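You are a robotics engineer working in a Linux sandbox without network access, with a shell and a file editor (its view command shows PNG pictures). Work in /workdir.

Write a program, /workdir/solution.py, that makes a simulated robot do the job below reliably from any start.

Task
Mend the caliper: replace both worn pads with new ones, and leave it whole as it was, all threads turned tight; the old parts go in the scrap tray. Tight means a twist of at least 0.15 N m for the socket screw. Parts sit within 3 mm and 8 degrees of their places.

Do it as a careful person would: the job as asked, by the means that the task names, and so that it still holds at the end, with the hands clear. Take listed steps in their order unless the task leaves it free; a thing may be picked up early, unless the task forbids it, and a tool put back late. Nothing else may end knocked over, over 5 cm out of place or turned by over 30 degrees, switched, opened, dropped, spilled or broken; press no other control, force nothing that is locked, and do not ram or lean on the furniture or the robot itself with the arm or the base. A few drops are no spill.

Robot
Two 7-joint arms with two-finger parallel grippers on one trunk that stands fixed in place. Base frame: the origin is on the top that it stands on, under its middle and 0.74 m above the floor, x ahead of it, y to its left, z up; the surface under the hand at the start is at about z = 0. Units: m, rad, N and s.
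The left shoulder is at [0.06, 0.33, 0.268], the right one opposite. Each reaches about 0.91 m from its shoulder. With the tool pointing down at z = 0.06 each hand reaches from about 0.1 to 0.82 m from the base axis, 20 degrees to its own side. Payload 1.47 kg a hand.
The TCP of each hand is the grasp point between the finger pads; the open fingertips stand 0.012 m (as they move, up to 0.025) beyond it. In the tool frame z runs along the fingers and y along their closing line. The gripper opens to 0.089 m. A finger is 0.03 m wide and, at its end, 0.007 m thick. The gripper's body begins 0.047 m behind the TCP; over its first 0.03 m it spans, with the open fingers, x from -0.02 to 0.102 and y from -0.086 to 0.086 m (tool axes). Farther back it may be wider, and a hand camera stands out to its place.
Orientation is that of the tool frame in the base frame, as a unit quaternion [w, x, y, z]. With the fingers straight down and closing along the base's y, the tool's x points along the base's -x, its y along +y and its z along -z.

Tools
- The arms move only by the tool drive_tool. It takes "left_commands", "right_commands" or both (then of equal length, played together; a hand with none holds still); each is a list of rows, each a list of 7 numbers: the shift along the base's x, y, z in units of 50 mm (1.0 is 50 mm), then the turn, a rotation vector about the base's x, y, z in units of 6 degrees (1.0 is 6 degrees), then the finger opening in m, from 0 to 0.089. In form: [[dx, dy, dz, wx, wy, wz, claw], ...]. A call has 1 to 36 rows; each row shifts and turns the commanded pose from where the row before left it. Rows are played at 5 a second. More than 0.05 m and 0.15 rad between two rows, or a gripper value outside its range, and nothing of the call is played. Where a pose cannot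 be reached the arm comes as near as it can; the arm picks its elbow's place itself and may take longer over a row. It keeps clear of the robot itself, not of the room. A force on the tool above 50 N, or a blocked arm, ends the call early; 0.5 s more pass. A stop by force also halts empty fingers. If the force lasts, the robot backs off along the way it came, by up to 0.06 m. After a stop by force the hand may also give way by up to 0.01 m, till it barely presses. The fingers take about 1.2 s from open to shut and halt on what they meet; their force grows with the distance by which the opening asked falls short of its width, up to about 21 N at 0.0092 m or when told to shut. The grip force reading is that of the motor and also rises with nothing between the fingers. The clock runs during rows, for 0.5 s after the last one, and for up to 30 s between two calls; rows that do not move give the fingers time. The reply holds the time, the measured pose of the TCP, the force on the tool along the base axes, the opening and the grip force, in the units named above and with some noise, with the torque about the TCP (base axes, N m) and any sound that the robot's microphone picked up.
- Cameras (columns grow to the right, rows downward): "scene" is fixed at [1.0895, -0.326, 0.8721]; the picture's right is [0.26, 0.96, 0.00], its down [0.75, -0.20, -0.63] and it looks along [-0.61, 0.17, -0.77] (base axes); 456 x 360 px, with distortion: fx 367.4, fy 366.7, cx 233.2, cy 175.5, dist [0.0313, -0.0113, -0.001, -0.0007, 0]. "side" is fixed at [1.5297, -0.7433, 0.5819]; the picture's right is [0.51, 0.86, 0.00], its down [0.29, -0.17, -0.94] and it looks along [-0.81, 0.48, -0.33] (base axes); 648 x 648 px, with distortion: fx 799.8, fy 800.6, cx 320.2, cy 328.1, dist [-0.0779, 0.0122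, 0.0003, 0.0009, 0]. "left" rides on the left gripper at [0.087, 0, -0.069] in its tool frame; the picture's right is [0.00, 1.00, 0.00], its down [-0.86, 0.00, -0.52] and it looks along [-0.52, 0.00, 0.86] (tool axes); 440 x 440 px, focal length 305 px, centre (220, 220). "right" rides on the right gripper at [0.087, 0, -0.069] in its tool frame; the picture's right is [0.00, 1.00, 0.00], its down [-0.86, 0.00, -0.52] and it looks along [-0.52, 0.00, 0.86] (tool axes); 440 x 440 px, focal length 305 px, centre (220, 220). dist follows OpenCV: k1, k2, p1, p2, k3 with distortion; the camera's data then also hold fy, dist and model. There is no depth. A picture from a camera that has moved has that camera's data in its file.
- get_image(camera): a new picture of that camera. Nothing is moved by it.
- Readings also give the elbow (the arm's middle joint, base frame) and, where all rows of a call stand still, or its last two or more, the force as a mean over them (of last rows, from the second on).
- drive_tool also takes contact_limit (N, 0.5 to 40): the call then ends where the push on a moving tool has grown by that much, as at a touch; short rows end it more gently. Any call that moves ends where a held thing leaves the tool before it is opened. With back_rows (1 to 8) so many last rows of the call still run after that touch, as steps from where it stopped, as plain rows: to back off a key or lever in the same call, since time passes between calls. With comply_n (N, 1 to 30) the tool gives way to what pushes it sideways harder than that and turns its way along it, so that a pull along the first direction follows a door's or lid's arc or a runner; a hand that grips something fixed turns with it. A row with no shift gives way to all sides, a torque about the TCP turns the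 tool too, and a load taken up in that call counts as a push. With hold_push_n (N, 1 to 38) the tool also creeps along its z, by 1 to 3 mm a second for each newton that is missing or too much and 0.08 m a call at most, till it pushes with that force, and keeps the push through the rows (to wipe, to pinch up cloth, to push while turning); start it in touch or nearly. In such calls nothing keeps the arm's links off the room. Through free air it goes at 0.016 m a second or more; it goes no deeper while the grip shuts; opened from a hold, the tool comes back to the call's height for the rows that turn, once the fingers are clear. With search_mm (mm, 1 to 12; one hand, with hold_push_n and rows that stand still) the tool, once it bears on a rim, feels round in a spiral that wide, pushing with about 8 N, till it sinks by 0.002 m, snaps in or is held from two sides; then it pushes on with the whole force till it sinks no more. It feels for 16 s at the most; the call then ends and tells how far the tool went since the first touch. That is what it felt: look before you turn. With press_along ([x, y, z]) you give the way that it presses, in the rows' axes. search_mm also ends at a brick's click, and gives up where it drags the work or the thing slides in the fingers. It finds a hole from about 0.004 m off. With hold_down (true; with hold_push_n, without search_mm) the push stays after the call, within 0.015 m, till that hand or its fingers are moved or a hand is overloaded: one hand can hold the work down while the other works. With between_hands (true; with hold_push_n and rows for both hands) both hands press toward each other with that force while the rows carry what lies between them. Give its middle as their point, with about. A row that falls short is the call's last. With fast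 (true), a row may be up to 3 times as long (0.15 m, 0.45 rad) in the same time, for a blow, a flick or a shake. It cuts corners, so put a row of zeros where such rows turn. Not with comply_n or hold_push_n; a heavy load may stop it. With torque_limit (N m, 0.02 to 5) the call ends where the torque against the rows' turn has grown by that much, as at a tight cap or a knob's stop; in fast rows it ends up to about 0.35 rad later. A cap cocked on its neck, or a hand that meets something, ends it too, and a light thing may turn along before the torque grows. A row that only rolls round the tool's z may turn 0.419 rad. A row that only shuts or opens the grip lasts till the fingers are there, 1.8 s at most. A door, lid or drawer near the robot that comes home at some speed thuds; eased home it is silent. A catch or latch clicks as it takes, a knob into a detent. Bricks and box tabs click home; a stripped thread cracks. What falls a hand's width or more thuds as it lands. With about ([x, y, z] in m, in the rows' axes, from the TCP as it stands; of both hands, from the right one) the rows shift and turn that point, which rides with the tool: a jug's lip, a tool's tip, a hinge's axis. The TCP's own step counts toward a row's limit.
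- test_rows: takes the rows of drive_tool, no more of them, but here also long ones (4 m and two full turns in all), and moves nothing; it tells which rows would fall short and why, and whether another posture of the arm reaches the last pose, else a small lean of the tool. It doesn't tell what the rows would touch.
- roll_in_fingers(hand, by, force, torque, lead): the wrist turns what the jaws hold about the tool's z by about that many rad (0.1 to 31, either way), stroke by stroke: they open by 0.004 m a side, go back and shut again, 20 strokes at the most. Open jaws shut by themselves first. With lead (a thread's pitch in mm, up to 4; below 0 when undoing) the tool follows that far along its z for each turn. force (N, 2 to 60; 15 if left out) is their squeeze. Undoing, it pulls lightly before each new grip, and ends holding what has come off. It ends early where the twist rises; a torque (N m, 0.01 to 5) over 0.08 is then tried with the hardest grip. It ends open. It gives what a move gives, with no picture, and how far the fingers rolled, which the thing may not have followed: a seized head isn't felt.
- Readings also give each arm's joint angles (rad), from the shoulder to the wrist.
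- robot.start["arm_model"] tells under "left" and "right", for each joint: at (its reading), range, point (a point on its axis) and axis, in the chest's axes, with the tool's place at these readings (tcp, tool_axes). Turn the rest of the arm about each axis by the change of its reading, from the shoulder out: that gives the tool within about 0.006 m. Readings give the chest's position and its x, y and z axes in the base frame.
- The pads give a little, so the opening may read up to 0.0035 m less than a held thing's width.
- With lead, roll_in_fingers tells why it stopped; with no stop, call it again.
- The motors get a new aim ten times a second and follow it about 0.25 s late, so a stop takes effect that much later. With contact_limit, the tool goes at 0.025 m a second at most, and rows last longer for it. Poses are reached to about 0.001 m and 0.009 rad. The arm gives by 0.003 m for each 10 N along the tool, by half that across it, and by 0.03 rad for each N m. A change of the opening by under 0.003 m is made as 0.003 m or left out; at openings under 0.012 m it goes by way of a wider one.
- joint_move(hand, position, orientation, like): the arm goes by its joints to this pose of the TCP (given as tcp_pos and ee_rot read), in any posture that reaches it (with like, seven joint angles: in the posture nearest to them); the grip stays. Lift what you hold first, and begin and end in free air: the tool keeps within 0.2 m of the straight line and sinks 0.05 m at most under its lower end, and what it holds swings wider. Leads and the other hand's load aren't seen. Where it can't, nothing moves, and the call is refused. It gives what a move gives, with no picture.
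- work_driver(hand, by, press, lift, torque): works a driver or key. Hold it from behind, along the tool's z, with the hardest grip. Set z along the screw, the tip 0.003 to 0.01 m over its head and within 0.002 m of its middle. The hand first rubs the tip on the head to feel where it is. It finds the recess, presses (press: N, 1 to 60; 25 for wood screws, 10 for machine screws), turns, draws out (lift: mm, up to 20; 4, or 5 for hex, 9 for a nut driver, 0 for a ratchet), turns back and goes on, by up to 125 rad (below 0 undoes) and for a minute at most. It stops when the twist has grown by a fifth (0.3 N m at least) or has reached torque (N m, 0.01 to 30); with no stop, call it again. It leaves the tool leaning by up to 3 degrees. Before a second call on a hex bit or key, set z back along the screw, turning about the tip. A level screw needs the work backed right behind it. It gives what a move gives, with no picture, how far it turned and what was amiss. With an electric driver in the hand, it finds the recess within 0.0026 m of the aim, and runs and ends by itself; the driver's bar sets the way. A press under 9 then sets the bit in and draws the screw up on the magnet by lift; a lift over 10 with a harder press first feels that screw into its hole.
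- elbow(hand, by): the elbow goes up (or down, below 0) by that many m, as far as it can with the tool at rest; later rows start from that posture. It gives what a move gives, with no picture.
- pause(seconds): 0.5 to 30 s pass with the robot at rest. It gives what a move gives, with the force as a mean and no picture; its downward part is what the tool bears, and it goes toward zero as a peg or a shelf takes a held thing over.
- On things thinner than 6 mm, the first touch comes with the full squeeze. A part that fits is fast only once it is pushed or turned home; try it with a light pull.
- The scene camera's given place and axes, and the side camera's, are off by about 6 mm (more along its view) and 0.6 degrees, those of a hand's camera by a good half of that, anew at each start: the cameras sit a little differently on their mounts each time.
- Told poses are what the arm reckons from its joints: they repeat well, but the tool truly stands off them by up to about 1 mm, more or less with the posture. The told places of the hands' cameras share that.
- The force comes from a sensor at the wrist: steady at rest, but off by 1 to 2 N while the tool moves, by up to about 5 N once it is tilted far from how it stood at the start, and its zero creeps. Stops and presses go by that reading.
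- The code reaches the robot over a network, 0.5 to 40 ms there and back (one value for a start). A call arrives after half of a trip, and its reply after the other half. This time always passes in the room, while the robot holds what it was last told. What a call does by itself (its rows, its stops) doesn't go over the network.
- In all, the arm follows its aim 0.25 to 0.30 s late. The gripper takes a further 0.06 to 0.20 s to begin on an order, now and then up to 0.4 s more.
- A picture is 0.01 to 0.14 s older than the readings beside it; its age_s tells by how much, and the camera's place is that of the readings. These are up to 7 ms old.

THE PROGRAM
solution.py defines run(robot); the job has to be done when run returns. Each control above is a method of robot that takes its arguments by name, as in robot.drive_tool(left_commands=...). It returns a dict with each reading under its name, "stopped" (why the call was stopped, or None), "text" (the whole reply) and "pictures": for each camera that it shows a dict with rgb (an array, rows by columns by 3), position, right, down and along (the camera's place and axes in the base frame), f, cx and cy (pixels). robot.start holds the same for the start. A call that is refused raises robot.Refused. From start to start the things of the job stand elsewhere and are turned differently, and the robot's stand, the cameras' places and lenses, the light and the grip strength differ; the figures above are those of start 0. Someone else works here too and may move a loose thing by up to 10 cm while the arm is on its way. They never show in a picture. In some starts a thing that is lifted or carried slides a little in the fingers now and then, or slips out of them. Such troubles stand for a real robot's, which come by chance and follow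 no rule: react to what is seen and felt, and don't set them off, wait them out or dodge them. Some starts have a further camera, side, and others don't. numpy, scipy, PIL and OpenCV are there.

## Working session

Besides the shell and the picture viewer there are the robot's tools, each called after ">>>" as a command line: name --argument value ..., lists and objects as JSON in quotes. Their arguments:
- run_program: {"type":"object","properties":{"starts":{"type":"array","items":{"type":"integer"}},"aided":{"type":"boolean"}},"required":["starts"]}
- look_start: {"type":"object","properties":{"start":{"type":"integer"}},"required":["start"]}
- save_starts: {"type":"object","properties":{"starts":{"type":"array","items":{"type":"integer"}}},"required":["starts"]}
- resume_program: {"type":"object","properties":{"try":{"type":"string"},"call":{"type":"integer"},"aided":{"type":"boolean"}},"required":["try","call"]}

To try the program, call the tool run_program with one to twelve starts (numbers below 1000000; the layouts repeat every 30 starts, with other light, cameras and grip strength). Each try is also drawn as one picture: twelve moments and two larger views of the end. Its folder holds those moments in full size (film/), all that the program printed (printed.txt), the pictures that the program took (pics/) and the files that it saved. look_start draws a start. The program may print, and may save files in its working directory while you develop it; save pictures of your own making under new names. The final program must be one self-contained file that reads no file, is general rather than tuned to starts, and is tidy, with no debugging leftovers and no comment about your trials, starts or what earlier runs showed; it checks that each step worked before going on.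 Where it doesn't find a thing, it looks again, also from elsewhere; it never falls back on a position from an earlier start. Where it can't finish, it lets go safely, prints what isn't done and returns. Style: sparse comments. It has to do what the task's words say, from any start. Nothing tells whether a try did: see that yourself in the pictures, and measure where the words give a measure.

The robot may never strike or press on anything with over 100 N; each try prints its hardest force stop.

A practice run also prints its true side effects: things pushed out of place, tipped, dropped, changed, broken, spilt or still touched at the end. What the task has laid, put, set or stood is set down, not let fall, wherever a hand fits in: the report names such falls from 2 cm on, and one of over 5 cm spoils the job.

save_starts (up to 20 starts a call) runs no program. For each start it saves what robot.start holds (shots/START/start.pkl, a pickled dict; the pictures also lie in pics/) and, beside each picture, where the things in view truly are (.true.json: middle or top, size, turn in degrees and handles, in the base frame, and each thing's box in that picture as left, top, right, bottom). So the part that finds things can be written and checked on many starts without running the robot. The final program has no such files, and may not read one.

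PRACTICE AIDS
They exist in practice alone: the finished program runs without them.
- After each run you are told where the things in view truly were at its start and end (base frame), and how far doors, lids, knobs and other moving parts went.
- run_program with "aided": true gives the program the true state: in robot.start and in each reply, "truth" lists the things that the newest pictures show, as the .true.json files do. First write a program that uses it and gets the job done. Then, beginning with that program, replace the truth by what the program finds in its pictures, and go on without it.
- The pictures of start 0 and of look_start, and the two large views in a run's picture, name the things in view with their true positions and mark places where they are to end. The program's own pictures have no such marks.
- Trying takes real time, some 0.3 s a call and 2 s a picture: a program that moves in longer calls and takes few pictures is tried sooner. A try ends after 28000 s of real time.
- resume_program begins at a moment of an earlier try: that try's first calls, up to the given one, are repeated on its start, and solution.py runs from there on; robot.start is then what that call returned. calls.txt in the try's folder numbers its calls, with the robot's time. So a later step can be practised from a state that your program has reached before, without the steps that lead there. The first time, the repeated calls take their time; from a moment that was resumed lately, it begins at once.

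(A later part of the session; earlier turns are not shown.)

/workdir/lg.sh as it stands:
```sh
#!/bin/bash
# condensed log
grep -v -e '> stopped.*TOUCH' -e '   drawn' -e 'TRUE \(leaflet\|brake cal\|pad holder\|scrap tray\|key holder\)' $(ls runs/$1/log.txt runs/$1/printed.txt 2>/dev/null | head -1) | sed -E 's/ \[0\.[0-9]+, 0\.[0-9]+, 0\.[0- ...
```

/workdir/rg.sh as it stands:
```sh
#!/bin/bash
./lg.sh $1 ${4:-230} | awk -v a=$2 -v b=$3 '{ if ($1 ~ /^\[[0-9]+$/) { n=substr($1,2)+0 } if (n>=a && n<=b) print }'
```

>>> run_program --starts '[263,264,265,266,267,268,270,271,272,273,277,257]'

```text
start 263: the program ran to its end; ended at 884 s after 470 calls; force stops 0; side effects: none; picture: runs/081_start263/film.png
truly, at the start (base frame, m): new brake pad middle [0.731, -0.348, 0.04], turned 121.0 degrees; pad spring middle [0.583, -0.124, 0.099], turned 135.0 degrees; new brake pad middle [0.689, -0.373, 0.04], turned 121.0 degrees; pad spring middle [0.549, -0.158, 0.099], turned 135.0 degrees; retaining bar middle [0.566, -0.141, 0.119], turned 135.0 degrees; socket screw middle [0.607, -0.1, 0.114], turned 135.0 degrees; socket screw middle [0.525, -0.182, 0.114], turned 135.0 degrees; worn pad middle [0.582, -0.125, 0.072], turned 135.0 degrees; worn pad middle [0.55, -0.157, 0.072], turned -45.0 degrees; scrap tray top [0.297, -0.034, 0.004], turned 141.0 degrees; scrap tray middle [0.297, -0.034, 0.015], turned 141.0 degrees; brake caliper middle [0.566, -0.141, 0.072], turned 135.0 degrees; leaflet middle [0.352, -0.435, 0.133], turned 131.0 degrees
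truly, at the end (base frame, m): new brake pad middle [0.579, -0.128, 0.072], turned 135.0 degrees; pad spring middle [0.604, -0.206, 0.091], turned 65.0 degrees; new brake pad middle [0.552, -0.155, 0.072], turned -45.0 degrees; pad spring middle [0.172, 0.14, 0.009], turned -69.0 degrees; retaining bar middle [0.43, -0.292, 0.01], turned 2.0 degrees; socket screw middle [0.535, -0.27, 0.014], turned 103.0 degrees; socket screw middle [0.465, -0.257, 0.005], turned -48.0 degrees; worn pad middle [0.326, -0.059, 0.009], turned 52.0 degrees; worn pad middle [0.264, -0.007, 0.009], turned 51.0 degrees; scrap tray top [0.297, -0.034, 0.004], turned 141.0 degrees; brake caliper middle [0.566, -0.141, 0.072], turned 135.0 degrees; pad holder middle [0.711, -0.36, 0.013], turned 121.0 degrees; scrap tray middle [0.297, -0.034, 0.015], turned 141.0 degrees; hex key middle [0.645, -0.453, 0.054], turned -137.0 degrees
[152 320s] FORCED DROP bar [ 0.4792 -0.2446  0.149 ]
[153 322s] TROUBLE the bar has slipped out of the fingers
[195 395s] FORCED DROP spring 2 [ 0.3664 -0.1806  0.1412]
[196 397s] TROUBLE the spring 2 has slipped out of the fingers
[373 696s] FORCED DROP spring 1 [ 0.5674 -0.1582  0.1872]
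[374 698s] TROUBLE the spring 1 has slipped out of the fingers
[466 866s] TROUBLE no grip suits the spring 1
.homes(part).values(), self.stops(part)), self.pinches(part))
    ~~~~~~~~~^^^^^^^^^^^^^^^^^^^^^^^^^^^^^^^^^^^^^^^^^^^^^^^^^^^^^^^^^^^^^^^^^^^^^^^^^^^^^^^^^^^^
  File "solution.py", line 1196, in take
    raise Trouble(f'no grip suits the {part.name}')
<run_path>.Trouble: no grip suits the spring 1

start 264: the program ran to its end; ended at 1359 s after 705 calls; force stops 0; side effects: none; picture: runs/081_start264/film.png
truly, at the start (base frame, m): new brake pad middle [0.397, 0.652, 0.04], turned -105.0 degrees; pad spring middle [0.266, 0.441, 0.099], turned -135.0 degrees; new brake pad middle [0.444, 0.64, 0.04], turned -105.0 degrees; pad spring middle [0.3, 0.407, 0.099], turned -135.0 degrees; retaining bar middle [0.283, 0.424, 0.119], turned -135.0 degrees; socket screw middle [0.242, 0.465, 0.114], turned -135.0 degrees; socket screw middle [0.324, 0.383, 0.114], turned -135.0 degrees; worn pad middle [0.267, 0.44, 0.072], turned -135.0 degrees; worn pad middle [0.299, 0.408, 0.072], turned 45.0 degrees; scrap tray top [0.202, 0.195, 0.004], turned -116.0 degrees; brake caliper middle [0.283, 0.424, 0.072], turned -135.0 degrees; leaflet middle [0.517, 0.128, 0.133], turned -144.0 degrees; scrap tray middle [0.202, 0.195, 0.015], turned -116.0 degrees; pad holder middle [0.419, 0.646, 0.013], turned -105.0 degrees; hex key middle [0.654, 0.474, 0.054], turned -73.0 degrees
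truly, at the end (base frame, m): new brake pad middle [0.269, 0.438, 0.072], turned -135.0 degrees; pad spring middle [0.266, 0.442, 0.099], turned -136.0 degrees; new brake pad middle [0.296, 0.411, 0.072], turned 45.0 degrees; pad spring middle [0.299, 0.407, 0.099], turned -135.0 degrees; retaining bar middle [0.283, 0.424, 0.119], turned 45.0 degrees; socket screw middle [0.361, 0.216, 0.005], turned -22.0 degrees; socket screw middle [0.497, 0.282, 0.014], turned -39.0 degrees; worn pad middle [0.19, 0.169, 0.009], turned -25.0 degrees; worn pad middle [0.219, 0.229, 0.009], turned 154.0 degrees; scrap tray top [0.202, 0.195, 0.004], turned -116.0 degrees; brake caliper middle [0.283, 0.424, 0.072], turned -135.0 degrees; pad holder middle [0.406, 0.652, 0.013], turned -105.0 degrees; hex key middle [0.653, 0.477, 0.054], turned -71.0 degrees; key holder middle [0.62, 0.467, 0.018], turned -160.0 degrees
[292 583s] FORCED DROP worn pad 2 [0.2683 0.4384 0.2499]
[293 585s] TROUBLE the worn pad 2 has slipped out of the fingers
[359 700s] FORCED DROP new pad 2 [0.3816 0.5381 0.1959]
[360 702s] TROUBLE the new pad 2 has slipped out of the fingers
[530 1054s] FORCED DROP bar [0.339  0.3755 0.1675]
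[531 1056s] TROUBLE the bar has slipped out of the fingers
[686 1324s] TROUBLE the screw 1 is not in the bar
[700 1348s] TROUBLE no grip suits the screw 1
f.homes(part).values(), self.stops(part)), self.pinches(part))
    ~~~~~~~~~^^^^^^^^^^^^^^^^^^^^^^^^^^^^^^^^^^^^^^^^^^^^^^^^^^^^^^^^^^^^^^^^^^^^^^^^^^^^^^^^^^^^
  File "solution.py", line 1196, in take
    raise Trouble(f'no grip suits the {part.name}')
<run_path>.Trouble: no grip suits the screw 1

start 265: the program ran to its end; ended at 1583 s after 842 calls; force stops 0; side effects: none; picture: runs/081_start265/film.png
truly, at the start (base frame, m): new brake pad middle [0.798, -0.31, 0.04], turned 112.0 degrees; pad spring middle [0.512, -0.124, 0.099], turned 135.0 degrees; new brake pad middle [0.753, -0.329, 0.04], turned 112.0 degrees; pad spring middle [0.478, -0.158, 0.099], turned 135.0 degrees; retaining bar middle [0.495, -0.141, 0.119], turned 135.0 degrees; socket screw middle [0.536, -0.1, 0.114], turned 135.0 degrees; socket screw middle [0.454, -0.182, 0.114], turned 135.0 degrees; worn pad middle [0.511, -0.125, 0.072], turned 135.0 degrees; worn pad middle [0.479, -0.157, 0.072], turned -45.0 degrees; scrap tray top [0.266, 0.02, 0.004], turned 109.0 degrees; leaflet middle [0.342, -0.447, 0.133], turned 133.0 degrees; brake caliper middle [0.495, -0.141, 0.072], turned 135.0 degrees; scrap tray middle [0.266, 0.02, 0.015], turned 109.0 degrees; hex key middle [0.632, -0.496, 0.054], turned -161.0 degrees; key holder middle [0.621, -0.463, 0.018], turned 109.0 degrees
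truly, at the end (base frame, m): new brake pad middle [0.509, -0.128, 0.072], turned 135.0 degrees; pad spring middle [0.513, -0.125, 0.099], turned 135.0 degrees; new brake pad middle [0.482, -0.155, 0.072], turned -45.0 degrees; pad spring middle [0.479, -0.158, 0.099], turned 135.0 degrees; retaining bar middle [0.496, -0.141, 0.119], turned 135.0 degrees; socket screw middle [0.536, -0.1, 0.114], turned -25.0 degrees; socket screw middle [0.454, -0.182, 0.114], turned -37.0 degrees; worn pad middle [0.276, -0.007, 0.009], turned -161.0 degrees; worn pad middle [0.251, 0.063, 0.009], turned 19.0 degrees; scrap tray top [0.266, 0.02, 0.004], turned 109.0 degrees; hex key middle [0.636, -0.504, 0.054], turned 20.0 degrees; key holder middle [0.624, -0.468, 0.018], turned 110.0 degrees; pad holder middle [0.776, -0.319, 0.013], turned 112.0 degrees; leaflet middle [0.342, -0.447, 0.133], turned 133.0 degrees; brake caliper middle [0.495, -0.141, 0.072], turned 135.0 degrees
[32 46s] TROUBLE the key has slipped out of the fingers
[296 570s] FORCED DROP worn pad 1 [ 0.4291 -0.0686  0.2107]
[297 572s] TROUBLE the worn pad 1 has slipped out of the fingers
[376 728s] TROUBLE the new pad 1 has slipped out of the fingers
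[444 838s] FORCED DROP spring 1 [ 0.4412 -0.2077  0.1733]
[445 840s] TROUBLE the spring 1 has slipped out of the fingers
[545 987s] FORCED DROP key [ 0.5923 -0.376   0.1931]
[546 989s] TROUBLE the key has slipped out of the fingers
ALL DONE

start 266: the program ran to its end; ended at 1829 s after 995 calls; force stops 0; side effects: none; picture: runs/081_start266/film.png
truly, at the start (base frame, m): new brake pad middle [0.5, 0.644, 0.04], turned -129.0 degrees; pad spring middle [0.266, 0.441, 0.099], turned -135.0 degrees; new brake pad middle [0.538, 0.613, 0.04], turned -129.0 degrees; pad spring middle [0.3, 0.407, 0.099], turned -135.0 degrees; retaining bar middle [0.283, 0.424, 0.119], turned -135.0 degrees; socket screw middle [0.242, 0.465, 0.114], turned -135.0 degrees; socket screw middle [0.324, 0.383, 0.114], turned -135.0 degrees; worn pad middle [0.267, 0.44, 0.072], turned -135.0 degrees; worn pad middle [0.299, 0.408, 0.072], turned 45.0 degrees; scrap tray top [0.202, 0.121, 0.004], turned -139.0 degrees; leaflet middle [0.594, 0.218, 0.133], turned -149.0 degrees; scrap tray middle [0.202, 0.121, 0.015], turned -139.0 degrees
truly, at the end (base frame, m): new brake pad middle [0.269, 0.437, 0.072], turned -135.0 degrees; pad spring middle [0.266, 0.44, 0.099], turned 45.0 degrees; new brake pad middle [0.296, 0.41, 0.072], turned 45.0 degrees; pad spring middle [0.299, 0.406, 0.099], turned -135.0 degrees; retaining bar middle [0.283, 0.423, 0.119], turned -135.0 degrees; socket screw middle [0.241, 0.465, 0.114], turned 70.0 degrees; socket screw middle [0.323, 0.383, 0.114], turned 59.0 degrees; worn pad middle [0.17, 0.094, 0.009], turned 129.0 degrees; worn pad middle [0.225, 0.141, 0.009], turned -48.0 degrees; scrap tray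 top [0.202, 0.121, 0.004], turned -139.0 degrees; hex key middle [0.663, 0.569, 0.054], turned -40.0 degrees; key holder middle [0.642, 0.542, 0.018], turned -129.0 degrees; pad holder middle [0.519, 0.633, 0.013], turned -127.0 degrees; leaflet middle [0.594, 0.218, 0.133], turned -149.0 degrees; brake caliper middle [0.282, 0.424, 0.072], turned -135.0 degrees
[33 48s] FORCED DROP key [0.4992 0.4601 0.2033]
[34 50s] TROUBLE the key has slipped out of the fingers
[626 1166s] FORCED DROP new pad 1 [0.4393 0.573  0.1891]
[627 1168s] TROUBLE the new pad 1 has slipped out of the fingers
[713 1314s] FORCED DROP spring 2 [0.3605 0.4421 0.1721]
[714 1316s] TROUBLE the spring 2 has slipped out of the fingers
ALL DONE

start 267: the program ran to its end; ended at 1583 s after 876 calls; force stops 0; side effects: none; picture: runs/081_start267/film.png
truly, at the start (base frame, m): new brake pad middle [0.771, -0.308, 0.04], turned 161.0 degrees; pad spring middle [0.512, -0.124, 0.099], turned 135.0 degrees; new brake pad middle [0.755, -0.354, 0.04], turned 161.0 degrees; pad spring middle [0.478, -0.158, 0.099], turned 135.0 degrees; retaining bar middle [0.495, -0.141, 0.119], turned 135.0 degrees; socket screw middle [0.536, -0.1, 0.114], turned 135.0 degrees; socket screw middle [0.454, -0.182, 0.114], turned 135.0 degrees; worn pad middle [0.511, -0.125, 0.072], turned 135.0 degrees; worn pad middle [0.479, -0.157, 0.072], turned -45.0 degrees; scrap tray top [0.229, 0.006, 0.004], turned 131.0 degrees; brake caliper middle [0.495, -0.141, 0.072], turned 135.0 degrees; leaflet middle [0.333, -0.461, 0.133], turned 129.0 degrees; scrap tray middle [0.229, 0.006, 0.015], turned 131.0 degrees; hex key middle [0.6, -0.42, 0.054], turned -128.0 degrees; key holder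 middle [0.573, -0.398, 0.018], turned 142.0 degrees
truly, at the end (base frame, m): new brake pad middle [0.509, -0.128, 0.072], turned 135.0 degrees; pad spring middle [0.513, -0.125, 0.099], turned 135.0 degrees; new brake pad middle [0.482, -0.155, 0.072], turned -45.0 degrees; pad spring middle [0.478, -0.158, 0.099], turned 135.0 degrees; retaining bar middle [0.495, -0.141, 0.119], turned 135.0 degrees; socket screw middle [0.537, -0.1, 0.114], turned 0.0 degrees; socket screw middle [0.357, -0.313, 0.005], turned -22.0 degrees; worn pad middle [0.255, -0.024, 0.009], turned 41.0 degrees; worn pad middle [0.198, 0.039, 0.009], turned 39.0 degrees; scrap tray top [0.229, 0.006, 0.004], turned 131.0 degrees; leaflet middle [0.333, -0.461, 0.133], turned 129.0 degrees; brake caliper middle [0.496, -0.141, 0.072], turned 135.0 degrees; hex key middle [0.596, -0.42, 0.054], turned -128.0 degrees; key holder middle [0.57, -0.397, 0.018], turned 141.0 degrees; scrap tray middle [0.229, 0.006, 0.015], turned 131.0 degrees
[32 48s] FORCED DROP key [ 0.5939 -0.343   0.1752]
[33 50s] TROUBLE the key has slipped out of the fingers
[229 482s] FORCED DROP bar [ 0.4371 -0.2448  0.1557]
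[230 483s] TROUBLE the bar has slipped out of the fingers
[437 870s] TROUBLE the arm fell short of its place
[548 1031s] FORCED DROP bar [ 0.3202 -0.1788  0.118 ]
[549 1032s] TROUBLE the bar has slipped out of the fingers
[632 1175s] TROUBLE the screw 1 is not in the bar
[821 1519s] TROUBLE the screw 2 is not in the bar
[853 1571s] TROUBLE no grip suits the screw 2
f.homes(part).values(), self.stops(part)), self.pinches(part))
    ~~~~~~~~~^^^^^^^^^^^^^^^^^^^^^^^^^^^^^^^^^^^^^^^^^^^^^^^^^^^^^^^^^^^^^^^^^^^^^^^^^^^^^^^^^^^^
  File "solution.py", line 1196, in take
    raise Trouble(f'no grip suits the {part.name}')
<run_path>.Trouble: no grip suits the screw 2

start 268: the program ran to its end; ended at 4605 s after 3940 calls; force stops 0; side effects: none; picture: runs/081_start268/film.png
truly, at the start (base frame, m): new brake pad middle [0.44, 0.617, 0.04], turned -146.0 degrees; pad spring middle [0.266, 0.441, 0.099], turned -135.0 degrees; new brake pad middle [0.467, 0.576, 0.04], turned -146.0 degrees; pad spring middle [0.3, 0.407, 0.099], turned -135.0 degrees; retaining bar middle [0.283, 0.424, 0.119], turned -135.0 degrees; socket screw middle [0.242, 0.465, 0.114], turned -135.0 degrees; socket screw middle [0.324, 0.383, 0.114], turned -135.0 degrees; worn pad middle [0.267, 0.44, 0.072], turned -135.0 degrees; worn pad middle [0.299, 0.408, 0.072], turned 45.0 degrees; scrap tray top [0.133, 0.141, 0.004], turned -170.0 degrees; leaflet middle [0.514, 0.123, 0.133], turned -146.0 degrees; brake caliper middle [0.283, 0.424, 0.072], turned -135.0 degrees; pad holder middle [0.453, 0.598, 0.013], turned -146.0 degrees; hex key middle [0.655, 0.571, 0.054], turned -73.0 degrees; key holder middle [0.622, 0.561, 0.018], turned -163.0 degrees
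truly, at the end (base frame, m): new brake pad middle [0.44, 0.617, 0.04], turned -146.0 degrees; pad spring middle [0.266, 0.441, 0.099], turned -135.0 degrees; new brake pad middle [0.468, 0.575, 0.039], turned -146.0 degrees; pad spring middle [0.3, 0.407, 0.099], turned -135.0 degrees; retaining bar middle [0.283, 0.424, 0.119], turned -135.0 degrees; socket screw middle [0.242, 0.466, 0.114], turned -135.0 degrees; socket screw middle [0.324, 0.383, 0.114], turned -135.0 degrees; worn pad middle [0.267, 0.44, 0.072], turned -135.0 degrees; worn pad middle [0.298, 0.409, 0.072], turned 45.0 degrees; scrap tray top [0.133, 0.141, 0.004], turned -170.0 degrees; key holder middle [0.626, 0.562, 0.018], turned -162.0 degrees; hex key middle [0.487, 0.533, 0.02], turned 87.0 degrees; pad holder middle [0.453, 0.598, 0.013], turned -146.0 degrees; brake caliper middle [0.283, 0.424, 0.072], turned -135.0 degrees
[35 49s] FORCED DROP key [0.5508 0.4878 0.1801]
[36 51s] TROUBLE the key has slipped out of the fingers
[2430 2812s] TROUBLE the key could not be stood up again
[2674 3086s] TROUBLE the key has slipped out of the fingers
[3937 4604s] TROUBLE the key cannot be worked on the screws
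       ~~~~~~~~~~~~~~^^^^^^^^^^^^^^^^^^^^^^^^^^^^
  File "solution.py", line 1770, in ready_key
    self.take_key()
    ~~~~~~~~~~~~~^^
  File "solution.py", line 1678, in take_key
    raise Trouble('the key cannot be worked on the screws')
<run_path>.Trouble: the key cannot be worked on the screws

start 270: the program ran to its end; ended at 1195 s after 639 calls; force stops 0; side effects: none; picture: runs/081_start270/film.png
truly, at the start (base frame, m): new brake pad middle [0.762, -0.29, 0.04], turned 118.0 degrees; pad spring middle [0.583, -0.124, 0.099], turned 135.0 degrees; new brake pad middle [0.719, -0.313, 0.04], turned 118.0 degrees; pad spring middle [0.549, -0.158, 0.099], turned 135.0 degrees; retaining bar middle [0.566, -0.141, 0.119], turned 135.0 degrees; socket screw middle [0.607, -0.1, 0.114], turned 135.0 degrees; socket screw middle [0.525, -0.182, 0.114], turned 135.0 degrees; worn pad middle [0.582, -0.125, 0.072], turned 135.0 degrees; worn pad middle [0.55, -0.157, 0.072], turned -45.0 degrees; scrap tray top [0.272, 0.018, 0.004], turned 169.0 degrees; leaflet middle [0.364, -0.46, 0.133], turned 134.0 degrees; hex key middle [0.599, -0.461, 0.054], turned -167.0 degrees; brake caliper middle [0.566, -0.141, 0.072], turned 135.0 degrees; key holder middle [0.591, -0.427, 0.018], turned 103.0 degrees; scrap tray middle [0.272, 0.018, 0.015], turned 169.0 degrees
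truly, at the end (base frame, m): new brake pad middle [0.58, -0.128, 0.072], turned 135.0 degrees; pad spring middle [0.583, -0.125, 0.099], turned 135.0 degrees; new brake pad middle [0.553, -0.155, 0.072], turned -45.0 degrees; pad spring middle [0.549, -0.158, 0.099], turned 135.0 degrees; retaining bar middle [0.566, -0.141, 0.119], turned 135.0 degrees; socket screw middle [0.607, -0.1, 0.114], turned -26.0 degrees; socket screw middle [0.525, -0.182, 0.114], turned -38.0 degrees; worn pad middle [0.234, 0.026, 0.009], turned -101.0 degrees; worn pad middle [0.3, 0.012, 0.009], turned 79.0 degrees; scrap tray top [0.272, 0.018, 0.004], turned 169.0 degrees; hex key middle [0.597, -0.461, 0.054], turned 13.0 degrees; key holder middle [0.59, -0.427, 0.018], turned 103.0 degrees; leaflet middle [0.364, -0.46, 0.133], turned 134.0 degrees; pad holder middle [0.741, -0.301, 0.013], turned 118.0 degrees; brake caliper middle [0.566, -0.141, 0.072], turned 135.0 degrees
[297 550s] FORCED DROP spring 1 [ 0.556  -0.1318  0.2165]
[298 552s] TROUBLE the spring 1 has slipped out of the fingers
[366 655s] FORCED DROP bar [ 0.5642 -0.1419  0.1596]
[367 657s] TROUBLE the bar has slipped out of the fingers
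[392 706s] FORCED DROP key [ 0.6103 -0.3199  0.2087]
[393 708s] TROUBLE the key has slipped out of the fingers
ALL DONE

start 271: the program ran to its end; ended at 320 s after 149 calls; force stops 0; side effects: none; picture: runs/081_start271/film.png
truly, at the start (base frame, m): new brake pad middle [0.142, -0.235, 0.04], turned -45.0 degrees; pad spring middle [0.266, -0.441, 0.099], turned -45.0 degrees; new brake pad middle [0.176, -0.2, 0.04], turned -45.0 degrees; pad spring middle [0.3, -0.407, 0.099], turned -45.0 degrees; retaining bar middle [0.283, -0.424, 0.119], turned -45.0 degrees; socket screw middle [0.324, -0.383, 0.114], turned -45.0 degrees; worn pad middle [0.267, -0.44, 0.072], turned -45.0 degrees; worn pad middle [0.299, -0.408, 0.072], turned 135.0 degrees; scrap tray top [0.639, -0.56, 0.004], turned -58.0 degrees; hex key middle [0.183, -0.07, 0.054], turned 65.0 degrees; leaflet middle [0.455, -0.269, 0.133], turned -44.0 degrees; key holder middle [0.215, -0.085, 0.018], turned -25.0 degrees; brake caliper middle [0.283, -0.424, 0.072], turned -45.0 degrees
truly, at the end (base frame, m): new brake pad middle [0.142, -0.235, 0.04], turned -45.0 degrees; pad spring middle [0.266, -0.441, 0.099], turned -45.0 degrees; new brake pad middle [0.176, -0.2, 0.04], turned -45.0 degrees; pad spring middle [0.3, -0.407, 0.099], turned -45.0 degrees; retaining bar middle [0.283, -0.424, 0.119], turned -45.0 degrees; socket screw middle [0.324, -0.383, 0.114], turned -45.0 degrees; worn pad middle [0.267, -0.44, 0.072], turned -45.0 degrees; worn pad middle [0.299, -0.408, 0.072], turned 135.0 degrees; scrap tray top [0.639, -0.56, 0.004], turned -58.0 degrees; leaflet middle [0.456, -0.269, 0.133], turned -44.0 degrees; hex key middle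 [0.247, -0.204, 0.021], turned -91.0 degrees; key holder middle [0.215, -0.085, 0.018], turned -25.0 degrees; pad holder middle [0.158, -0.219, 0.013], turned -45.0 degrees
[39 51s] FORCED DROP key [ 0.2634 -0.2338  0.213 ]
[40 54s] TROUBLE the key has slipped out of the fingers
[145 305s] TROUBLE no grip suits the key
(self.homes(part).values(), self.stops(part)), self.pinches(part))
    ~~~~~~~~~^^^^^^^^^^^^^^^^^^^^^^^^^^^^^^^^^^^^^^^^^^^^^^^^^^^^^^^^^^^^^^^^^^^^^^^^^^^^^^^^^^^^
  File "solution.py", line 1196, in take
    raise Trouble(f'no grip suits the {part.name}')
<run_path>.Trouble: no grip suits the key

start 272: the program ran to its end; ended at 1186 s after 607 calls; force stops 0; side effects: none; picture: runs/081_start272/film.png
truly, at the start (base frame, m): new brake pad middle [0.408, 0.648, 0.04], turned -164.0 degrees; pad spring middle [0.266, 0.441, 0.099], turned -135.0 degrees; new brake pad middle [0.421, 0.601, 0.04], turned -164.0 degrees; pad spring middle [0.3, 0.407, 0.099], turned -135.0 degrees; retaining bar middle [0.283, 0.424, 0.119], turned -135.0 degrees; socket screw middle [0.242, 0.465, 0.114], turned -135.0 degrees; socket screw middle [0.324, 0.383, 0.114], turned -135.0 degrees; worn pad middle [0.267, 0.44, 0.072], turned -135.0 degrees; worn pad middle [0.299, 0.408, 0.072], turned 45.0 degrees; scrap tray top [0.152, 0.072, 0.004], turned -144.0 degrees; leaflet middle [0.529, 0.097, 0.133], turned -141.0 degrees; scrap tray middle [0.152, 0.072, 0.015], turned -144.0 degrees
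truly, at the end (base frame, m): new brake pad middle [0.297, 0.411, 0.072], turned 45.0 degrees; pad spring middle [0.267, 0.441, 0.099], turned -135.0 degrees; new brake pad middle [0.27, 0.438, 0.072], turned -135.0 degrees; pad spring middle [0.3, 0.408, 0.099], turned -135.0 degrees; retaining bar middle [0.284, 0.424, 0.119], turned -135.0 degrees; socket screw middle [0.242, 0.465, 0.114], turned 72.0 degrees; socket screw middle [0.324, 0.383, 0.114], turned 31.0 degrees; worn pad middle [0.124, 0.051, 0.018], turned 127.0 degrees; worn pad middle [0.132, 0.054, 0.009], turned -53.0 degrees; scrap tray top [0.152, 0.072, 0.004], turned -144.0 degrees; hex key middle [0.511, 0.488, 0.054], turned 144.0 degrees; key holder middle [0.491, 0.459, 0.018], turned -126.0 degrees; pad holder middle [0.414, 0.626, 0.013], turned -164.0 degrees; brake caliper middle [0.283, 0.424, 0.072], turned -135.0 degrees; leaflet middle [0.529, 0.097, 0.133], turned -141.0 degrees
[33 51s] FORCED DROP key [0.3636 0.337  0.2397]
[34 53s] TROUBLE the key has slipped out of the fingers
[261 510s] FORCED DROP worn pad 1 [0.3009 0.4059 0.2474]
[262 513s] TROUBLE the worn pad 1 has slipped out of the fingers
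[310 613s] FORCED DROP worn pad 2 [0.2547 0.3857 0.2278]
[311 615s] TROUBLE the worn pad 2 has slipped out of the fingers
ALL DONE

start 273: the program ran to its end; ended at 1173 s after 609 calls; force stops 0; side effects: none; picture: runs/081_start273/film.png
truly, at the start (base frame, m): new brake pad middle [0.747, -0.333, 0.04], turned 145.0 degrees; pad spring middle [0.583, -0.124, 0.099], turned 135.0 degrees; new brake pad middle [0.719, -0.373, 0.04], turned 145.0 degrees; pad spring middle [0.549, -0.158, 0.099], turned 135.0 degrees; retaining bar middle [0.566, -0.141, 0.119], turned 135.0 degrees; socket screw middle [0.607, -0.1, 0.114], turned 135.0 degrees; socket screw middle [0.525, -0.182, 0.114], turned 135.0 degrees; worn pad middle [0.582, -0.125, 0.072], turned 135.0 degrees; worn pad middle [0.55, -0.157, 0.072], turned -45.0 degrees; scrap tray top [0.273, -0.058, 0.004], turned 137.0 degrees; leaflet middle [0.377, -0.489, 0.133], turned 143.0 degrees; brake caliper middle [0.566, -0.141, 0.072], turned 135.0 degrees; hex key middle [0.704, -0.503, 0.054], turned -133.0 degrees; key holder middle [0.678, -0.479, 0.018], turned 137.0 degrees
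truly, at the end (base frame, m): new brake pad middle [0.552, -0.156, 0.072], turned -45.0 degrees; pad spring middle [0.583, -0.125, 0.099], turned 135.0 degrees; new brake pad middle [0.58, -0.128, 0.072], turned 135.0 degrees; pad spring middle [0.55, -0.159, 0.099], turned 135.0 degrees; retaining bar middle [0.566, -0.142, 0.119], turned 135.0 degrees; socket screw middle [0.607, -0.101, 0.114], turned -31.0 degrees; socket screw middle [0.525, -0.183, 0.114], turned 135.0 degrees; worn pad middle [0.246, -0.033, 0.009], turned -133.0 degrees; worn pad middle [0.295, -0.078, 0.009], turned 46.0 degrees; scrap tray top [0.273, -0.058, 0.004], turned 137.0 degrees; hex key middle [0.702, -0.503, 0.054], turned -133.0 degrees; key holder middle [0.678, -0.48, 0.018], turned 137.0 degrees; pad holder middle [0.733, -0.353, 0.013], turned 146.0 degrees; leaflet middle [0.377, -0.489, 0.133], turned 143.0 degrees; brake caliper middle [0.566, -0.142, 0.072], turned 135.0 degrees
[199 410s] FORCED DROP spring 2 [ 0.5651 -0.368   0.1427]
[200 412s] TROUBLE the spring 2 has slipped out of the fingers
[261 513s] FORCED DROP new pad 1 [ 0.6931 -0.2636  0.1913]
[262 515s] TROUBLE the new pad 1 has slipped out of the fingers
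[382 718s] FORCED DROP spring 2 [ 0.5498 -0.1587  0.2339]
[383 720s] TROUBLE the spring 2 has slipped out of the fingers
ALL DONE

start 277: the program ran to its end; ended at 1159 s after 627 calls; force stops 0; side effects: none; picture: runs/081_start277/film.png
truly, at the start (base frame, m): new brake pad middle [0.341, -0.011, 0.04], turned 66.0 degrees; pad spring middle [0.512, 0.195, 0.099], turned 45.0 degrees; new brake pad middle [0.297, 0.008, 0.04], turned 66.0 degrees; pad spring middle [0.478, 0.229, 0.099], turned 45.0 degrees; retaining bar middle [0.495, 0.212, 0.119], turned 45.0 degrees; socket screw middle [0.536, 0.171, 0.114], turned 45.0 degrees; socket screw middle [0.454, 0.253, 0.114], turned 45.0 degrees; worn pad middle [0.511, 0.196, 0.072], turned 45.0 degrees; worn pad middle [0.479, 0.228, 0.072], turned -135.0 degrees; scrap tray top [0.625, 0.466, 0.004], turned 74.0 degrees; brake caliper middle [0.495, 0.212, 0.072], turned 45.0 degrees; pad holder middle [0.321, -0.002, 0.013], turned 66.0 degrees; leaflet middle [0.31, 0.565, 0.133], turned 59.0 degrees; hex key middle [0.094, 0.114, 0.054], turned 117.0 degrees
truly, at the end (base frame, m): new brake pad middle [0.509, 0.199, 0.072], turned 45.0 degrees; pad spring middle [0.512, 0.196, 0.099], turned 45.0 degrees; new brake pad middle [0.481, 0.226, 0.072], turned -135.0 degrees; pad spring middle [0.478, 0.228, 0.099], turned 45.0 degrees; retaining bar middle [0.495, 0.212, 0.119], turned 45.0 degrees; socket screw middle [0.536, 0.172, 0.114], turned -95.0 degrees; socket screw middle [0.454, 0.254, 0.114], turned -159.0 degrees; worn pad middle [0.636, 0.505, 0.009], turned 163.0 degrees; worn pad middle [0.617, 0.441, 0.009], turned -16.0 degrees; scrap tray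 top [0.625, 0.466, 0.004], turned 74.0 degrees; hex key middle [0.097, 0.117, 0.054], turned 117.0 degrees; key holder middle [0.127, 0.132, 0.018], turned 27.0 degrees; pad holder middle [0.32, -0.002, 0.013], turned 66.0 degrees; brake caliper middle [0.495, 0.213, 0.072], turned 45.0 degrees
[195 379s] FORCED DROP spring 2 [0.4936 0.5315 0.0723]
[196 381s] TROUBLE the spring 2 has slipped out of the fingers
[384 678s] FORCED DROP bar [0.4954 0.2123 0.1709]
[385 680s] TROUBLE the bar has slipped out of the fingers
[431 750s] FORCED DROP key [0.1901 0.139  0.1739]
[432 752s] TROUBLE the key has slipped out of the fingers
ALL DONE

start 257: the program ran to its end; ended at 1762 s after 838 calls; force stops 0; side effects: none; picture: runs/081_start257/film.png
truly, at the start (base frame, m): new brake pad middle [0.261, -0.02, 0.04], turned 32.0 degrees; pad spring middle [0.512, 0.195, 0.099], turned 45.0 degrees; new brake pad middle [0.235, 0.022, 0.04], turned 32.0 degrees; pad spring middle [0.478, 0.229, 0.099], turned 45.0 degrees; retaining bar middle [0.495, 0.212, 0.119], turned 45.0 degrees; socket screw middle [0.536, 0.171, 0.114], turned 45.0 degrees; socket screw middle [0.454, 0.253, 0.114], turned 45.0 degrees; worn pad middle [0.511, 0.196, 0.072], turned 45.0 degrees; worn pad middle [0.479, 0.228, 0.072], turned -135.0 degrees; scrap tray top [0.605, 0.467, 0.004], turned 46.0 degrees; leaflet middle [0.312, 0.539, 0.133], turned 60.0 degrees; scrap tray middle [0.605, 0.467, 0.015], turned 46.0 degrees; hex key middle [0.146, 0.091, 0.054], turned 136.0 degrees; brake caliper middle [0.495, 0.212, 0.072], turned 45.0 degrees; pad holder middle [0.249, 0.0, 0.013], turned 32.0 degrees; key holder middle [0.17, 0.116, 0.018], turned 46.0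 degrees
truly, at the end (base frame, m): new brake pad middle [0.509, 0.199, 0.072], turned 45.0 degrees; pad spring middle [0.512, 0.195, 0.099], turned -135.0 degrees; new brake pad middle [0.481, 0.225, 0.072], turned -135.0 degrees; pad spring middle [0.477, 0.229, 0.099], turned 45.0 degrees; retaining bar middle [0.495, 0.212, 0.119], turned 45.0 degrees; socket screw middle [0.434, 0.425, 0.005], turned -136.0 degrees; socket screw middle [0.454, 0.253, 0.122], turned 131.0 degrees; worn pad middle [0.582, 0.49, 0.009], turned 46.0 degrees; worn pad middle [0.637, 0.437, 0.009], turned -134.0 degrees; scrap tray top [0.605, 0.467, 0.004], turned 46.0 degrees; brake caliper middle [0.495, 0.212, 0.072], turned 45.0 degrees; scrap tray middle [0.605, 0.467, 0.015], turned 46.0 degrees; hex key middle [0.284, 0.115, 0.021], turned -160.0 degrees; leaflet middle [0.312, 0.539, 0.133], turned 60.0 degrees; key holder middle [0.169, 0.117, 0.018], turned 45.0 degrees
[186 388s] FORCED DROP bar [0.4141 0.3524 0.1419]
[187 390s] TROUBLE the bar has slipped out of the fingers
[213 436s] FORCED DROP spring 1 [0.3541 0.093  0.0611]
[214 438s] TROUBLE the spring 1 has slipped out of the fingers
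[359 712s] TROUBLE there is no room to set the spring 2 down as it is held
[506 939s] FORCED DROP key [0.3167 0.1208 0.1934]
[507 941s] TROUBLE the key has slipped out of the fingers
[578 1101s] TROUBLE the key is lost
^^
  File "solution.py", line 1636, in recover
    self.restore(part)
    ~~~~~~~~~~~~^^^^^^
  File "solution.py", line 1622, in restore
    self.hunt(part)
    ~~~~~~~~~^^^^^^
  File "solution.py", line 1604, in hunt
    raise Trouble(f'the {part.name} is lost')
<run_path>.Trouble: the key is lost
```

```bash
cd /workdir; ls runs | tail -14 | tr '\n' ' '; diff -rq src src_v15; for r in 271:38:110 257:505:600 268:34:135; do IFS=: read a b c <<< "$r"; echo "## $a"; ./rg.sh 081_start$a $b $c 200 | grep -v -e '> ' -e travel -e settle -e stroke -e poised -e felt -e 'other posture' -e 'gauge wide' | cut -c1-180 | head -32; done
```

```text
078_start276 079_start241 081_start257 081_start263 081_start264 081_start265 081_start266 081_start267 081_start268 081_start270 081_start271 081_start272 081_start273 081_start277 ## 271
[39 51s] FORCED DROP key [ 0.2634 -0.2338 0.213 ]
[40 54s] TROUBLE the key has slipped out of the fingers
[51 66s] spot key [(0.0, 0.0), (0.16, 0.08), (0.68, 0.36), (0.46, 0.35), (0.55, 0.26), (0.51, 0.34), (0.66, 0.38), (0.79, 0.42)]
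[59 91s] spot key [(0.0, 0.0), (0.65, 0.36), (0.49, 0.39), (0.54, 0.27)]
[59 91s] hunt key 0.6486 0.3634 None [ 0.2359 -0.2398 0.0066] [[-0.72, 0.7, -0.0], [-0.05, -0.05, 1.0], [0.7, 0.71, 0.07]]
[65 108s] spot key [(0.0, 0.0), (0.32, 0.21), (0.4, 0.28), (0.34, 0.33), (0.42, 0.31), (0.36, 0.37), (0.44, 0.37), (0.84, 0.49)]
[74 128s] spot key [(0.0, 0.0), (0.61, 0.31), (0.44, 0.35), (0.5, 0.25), (0.35, 0.39), (0.69, 0.43), (0.57, 0.43), (0.5, 0.49)]
[74 128s] hunt key 0.6888 0.4327 None [ 0.2486 -0.2509 0.0291] [[-0.49, 0.6, 0.63], [0.4, -0.49, 0.78], [0.77, 0.64, -0.0]]
[82 150s] spot key [(0.0, 0.0), (0.4, 0.31), (0.36, 0.4)]
[89 164s] spot key [(0.0, 0.0), (0.25, 0.14), (0.47, 0.34), (0.32, 0.35), (0.34, 0.31), (0.43, 0.43)]
[97 184s] spot key [(0.0, 0.0), (0.98, 0.5), (0.62, 0.31), (0.32, 0.38), (1.06, 0.62), (0.31, 0.3), (0.81, 0.53), (1.04, 0.61)]
[104 200s] spot key [(0.0, 0.0), (0.82, 0.41), (0.57, 0.36), (0.7, 0.3), (0.3, 0.35), (0.64, 0.39), (0.53, 0.37)]
[104 200s] hunt key 0.8176 0.4118 None [ 0.2344 -0.2463 0.0059] [[-0.66, 0.75, -0.0], [-0.05, -0.04, 1.0], [0.75, 0.66, 0.07]]
[110 214s] spot key [(0.0, 0.0), (0.48, 0.35), (0.5, 0.44), (0.47, 0.36), (0.35, 0.38)]
## 257
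[506 939s] FORCED DROP key [0.3167 0.1208 0.1934]
[507 941s] TROUBLE the key has slipped out of the fingers
[515 952s] spot key [(0.0, 0.0), (0.28, 0.17), (0.28, 0.17), (0.64, 0.3), (0.75, 0.34), (0.59, 0.4), (0.86, 0.6)]
[521 972s] spot key [(0.0, 0.0), (0.16, 0.09), (0.56, 0.39)]
[521 972s] hunt key 0.5623 0.3913 None [0.5415 0.1503 0.0475] [[0.76, 0.65, 0.0], [0.65, -0.76, 0.0], [0.0, -0.0, -1.0]]
[527 987s] spot key [(0.0, 0.0), (0.26, 0.14), (0.26, 0.14), (0.79, 0.48), (0.42, 0.3), (0.15, 0.2)]
[537 1009s] spot key [(0.0, 0.0), (0.73, 0.39), (0.43, 0.13)]
[537 1009s] hunt key 0.7341 0.3876 None [0.2798 0.1295 0.0062] [[-0.62, 0.78, -0.0], [-0.05, -0.04, 1.0], [0.78, 0.62, 0.07]]
[543 1024s] spot key [(0.0, 0.0), (0.55, 0.33), (0.2, 0.25), (0.36, 0.26), (0.35, 0.39)]
[549 1038s] spot key [(0.0, 0.0), (0.56, 0.15), (0.4, 0.19), (0.4, 0.37)]
[555 1054s] spot key [(0.0, 0.0), (0.56, 0.22), (0.7, 0.47), (0.5, 0.22)]
[561 1067s] spot key [(0.0, 0.0), (0.24, 0.12), (0.24, 0.12), (0.28, 0.19), (0.34, 0.25), (0.31, 0.37), (0.37, 0.39), (0.29, 0.35)]
[566 1077s] spot key [(0.0, 0.0), (0.27, 0.18), (0.04, 0.15), (0.38, 0.27), (0.22, 0.26), (0.29, 0.29)]
[572 1090s] spot key [(0.0, 0.0), (0.27, 0.09), (0.34, 0.24), (0.27, 0.34)]
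[578 1101s] spot key [(0.0, 0.0), (0.25, 0.18), (0.3, 0.22)]
[578 1101s] TROUBLE the key is lost
[586 1116s] spot key [(0.0, 0.0), (0.25, 0.14), (0.25, 0.14), (0.63, 0.29), (0.73, 0.34)]
[592 1137s] spot key [(0.0, 0.0), (0.25, 0.13), (0.25, 0.13), (0.57, 0.32), (0.57, 0.41), (0.15, 0.21)]
[598 1158s] spot key [(0.0, 0.0), (0.44, 0.21), (0.24, 0.16), (0.3, 0.33), (0.29, 0.35)]
## 268
[35 49s] FORCED DROP key [0.5508 0.4878 0.1801]
[36 51s] TROUBLE the key has slipped out of the fingers
[44 65s] survey holder 0.3828 0.6024 [-67.2 -20.2 0.6 0.9 0.5 -0.5]
[44 65s] spot key [(0.0, 0.0), (0.27, 0.15), (1.54, 0.8), (1.01, 0.38)]
[53 84s] spot key [(0.0, 0.0), (0.25, 0.15), (1.3, 0.6), (0.05, 0.18), (1.0, 0.32), (0.09, 0.22), (0.37, 0.37)]
[53 84s] hunt key 1.2951 0.6012 None [0.6094 0.4502 0.0075] [[0.74, 0.67, 0.0], [-0.05, 0.05, 1.0], [0.67, -0.74, 0.07]]
[53 84s] take key 0.07 [ 0. -0.7 -0.72] [0.5884 0.5505 0.006 ]
[56 100s] locate key 0.5155 [-0. -0.3 -0.6 2.5 1.9 -0.6]
[56 100s] searched key 0.5093 [ 0.2 -0.7 -0.5 3.7 3.3 3.5]
[59 104s] searched key 0.8908 [-1.1 -0.7 0.1 0.1 0.1 4. ]
[62 108s] locate key 0.5634 [ 2.7 -1.3 -0.3 0.3 2.5 6. ]
[65 112s] gripped 0.07 [ 0.2 0.6 0.6 -2. -1. -2.2] [-0.2 -0.25 0.4 ]
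[68 115s] gauge key 0.703 [ 3.5 -0.4 2.1 -2. -40. 0.4] 0.07
[68 115s] SLID
[72 125s] gauge key 0.9091 [ 1.1 0.5 -0.7 -0.3 -12.2 -0.9] 0.07
[72 125s] SLID
[72 125s] locate holder 0.6329 [-0.8 -0.5 -0.5 -0.3 0.6 0.6]
[78 132s] lowered key 0.0299 Tch [-0.3 0.1 0.9] [-0.3 0. 29.9 -1.6 -0. -0.2]
[81 134s] gauge key 0.9109 [ 0.7 -0.3 0.3 -0.6 -9.5 -1.2] 0.07
[81 134s] locate holder 0.6329 [ 0.3 0.7 -0.2 -0. 0.1 -0.5]
[83 137s] lowered key 0.03 Tch [-0.4 0.3 0.6] [ 0.8 -0.6 30. -1.6 -0.1 0.3]
[86 139s] gauge key 0.9192 [ 0.8 -0.1 0.1 -0.5 -11.3 -0.1] 0.07
[86 139s] locate holder 0.6329 [ 0. -0.3 0. 0.1 -0.3 1. ]
[90 144s] lowered key 0.0296 Tch [-0.3 0.4 0.6] [ 0.6 -0.4 29.6 -0.9 0.3 -2.5]
[93 146s] gauge key 0.901 [ 0.4 -0.3 0.5 -0.8 -6. -1.9] 0.07
[93 146s] locate holder 0.6329 [ 0.1 -0.1 0. 0. -0.2 -0.4]
[97 151s] lowered key 0.0296 Tch [-0.5 0.3 0.8] [ 0.4 -0.7 29.6 6.3 -4.8 -1.5]
[100 153s] gauge key 0.8812 [ 1. -0.5 0.4 -0.3 -15.7 -2.3] 0.07
[100 153s] SLID
[100 153s] locate holder 0.6329 [-0.2 0.6 -0.1 -0.1 0.1 0. ]
[104 158s] lowered key 0.0304 Tch [-0.2 0.5 0.6] [ 0.8 1.1 30.4 -3.6 2.2 2. ]
[107 160s] gauge key 0.8911 [ 0.6 0.4 0.1 -0.6 -3.2 -0.4] 0.07
```

```bash
cd /workdir && ls && wc -l src/*.py && cat build.py
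```

```text
P0.pkl
base0.py
base1.py
build.py
dev.py
devtail.py
e1.py
e10.py
e11.py
e12.py
e13.py
e14.py
e15.py
e16.py
e17.py
e2.py
e3.py
e4.py
e5.py
e6.py
e7.py
e8.py
e9.py
e_tmp.py
ed.py
final_v1.py
final_v2.py
g1.py
g2.py
g3.py
g4.py
g5.py
g6.py
geo.py
lg.sh
lib.py
m1.txt
m2.txt
mc.py
mc_1.pkl
mc_2.pkl
mc_gen.py
mcs.sh
mk.sh
mock.py
mont.py
o1.txt
o2.txt
off.py
p1.py
p10.py
p11.py
p12.py
p13.py
p14.py
p15.py
p16.py
p17.py
p18.py
p19.py
p2.py
p20.py
p21.py
p22.py
p23.py
p24.py
p25.py
p26.py
p27.py
p28.py
p29.py
p3.py
p30.py
p31.py
p32.py
p33.py
p34.py
p35.py
p36.py
p37.py
p38.py
p39.py
p4.py
p40.py
p41.py
p42.py
p43.py
p44.py
p45.py
p46.py
p47.py
p48.py
p5.py
p6.py
p7.py
p8.py
p9.py
pic.py
pics
rg.sh
runs
shots
solution.py
src
src_v1
src_v10
src_v11
src_v12
src_v13
src_v14
src_v15
src_v2
src_v3
src_v4
src_v5
src_v6
src_v7
src_v8
src_v9
st.py
start0
summ.py
t1.py
t10.py
t11.py
t12.py
t13.py
t14.py
t15.py
t16.py
t17.py
t18.py
t19.py
t2.py
t20.py
t21.py
t22.py
t23.py
t24.py
t25.py
t26.py
t3.py
t30.py
t31.py
t32.py
t33.py
t34.py
t35.py
t36.py
t37.py
t38.py
t39.py
t4.py
t40.py
t41.py
t42.py
t43.py
t44.py
t45.py
t46.py
t47.py
t48.py
t49.py
t5.py
t50.py
t51.py
t52.py
t53.py
t54.py
t55.py
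t56.py
t57.py
t58.py
t59.py
t6.py
t60.py
t61.py
t62.py
t63.py
t64.py
t7.py
t8.py
t9.py
th.sh
v
x1.py
   118 src/10_head.py
   174 src/20_shapes.py
   245 src/30_vision.py
   194 src/40_arm.py
   312 src/50_bench.py
   299 src/60_handling.py
   300 src/65_keeping.py
   238 src/70_screws.py
   155 src/80_job.py
  2035 total
import sys,glob,base64,re
src=''.join(open(f).read() for f in sorted(glob.glob('src/*.py')))
if len(sys.argv)>1 and sys.argv[1]!='final':
    src+=open('devtail.py').read()
    if len(sys.argv)>2: src+='\nBLOB=%r\n'%base64.b64encode(open(sys.argv[2],'rb').read()).decode()
    src+=open(sys.argv[1]).read()
else:
    src=re.sub(r' as trouble:\n(\s*trace\()',r':\n\1',src)
    src=''.join(l for l in src.splitlines(True) if not re.match(r'\s*trace\(',l))
    assert 'trace' not in src
compile(src,'s','exec'); open('solution.py','w').write(src); print(src.count('\n'),'lines')
```

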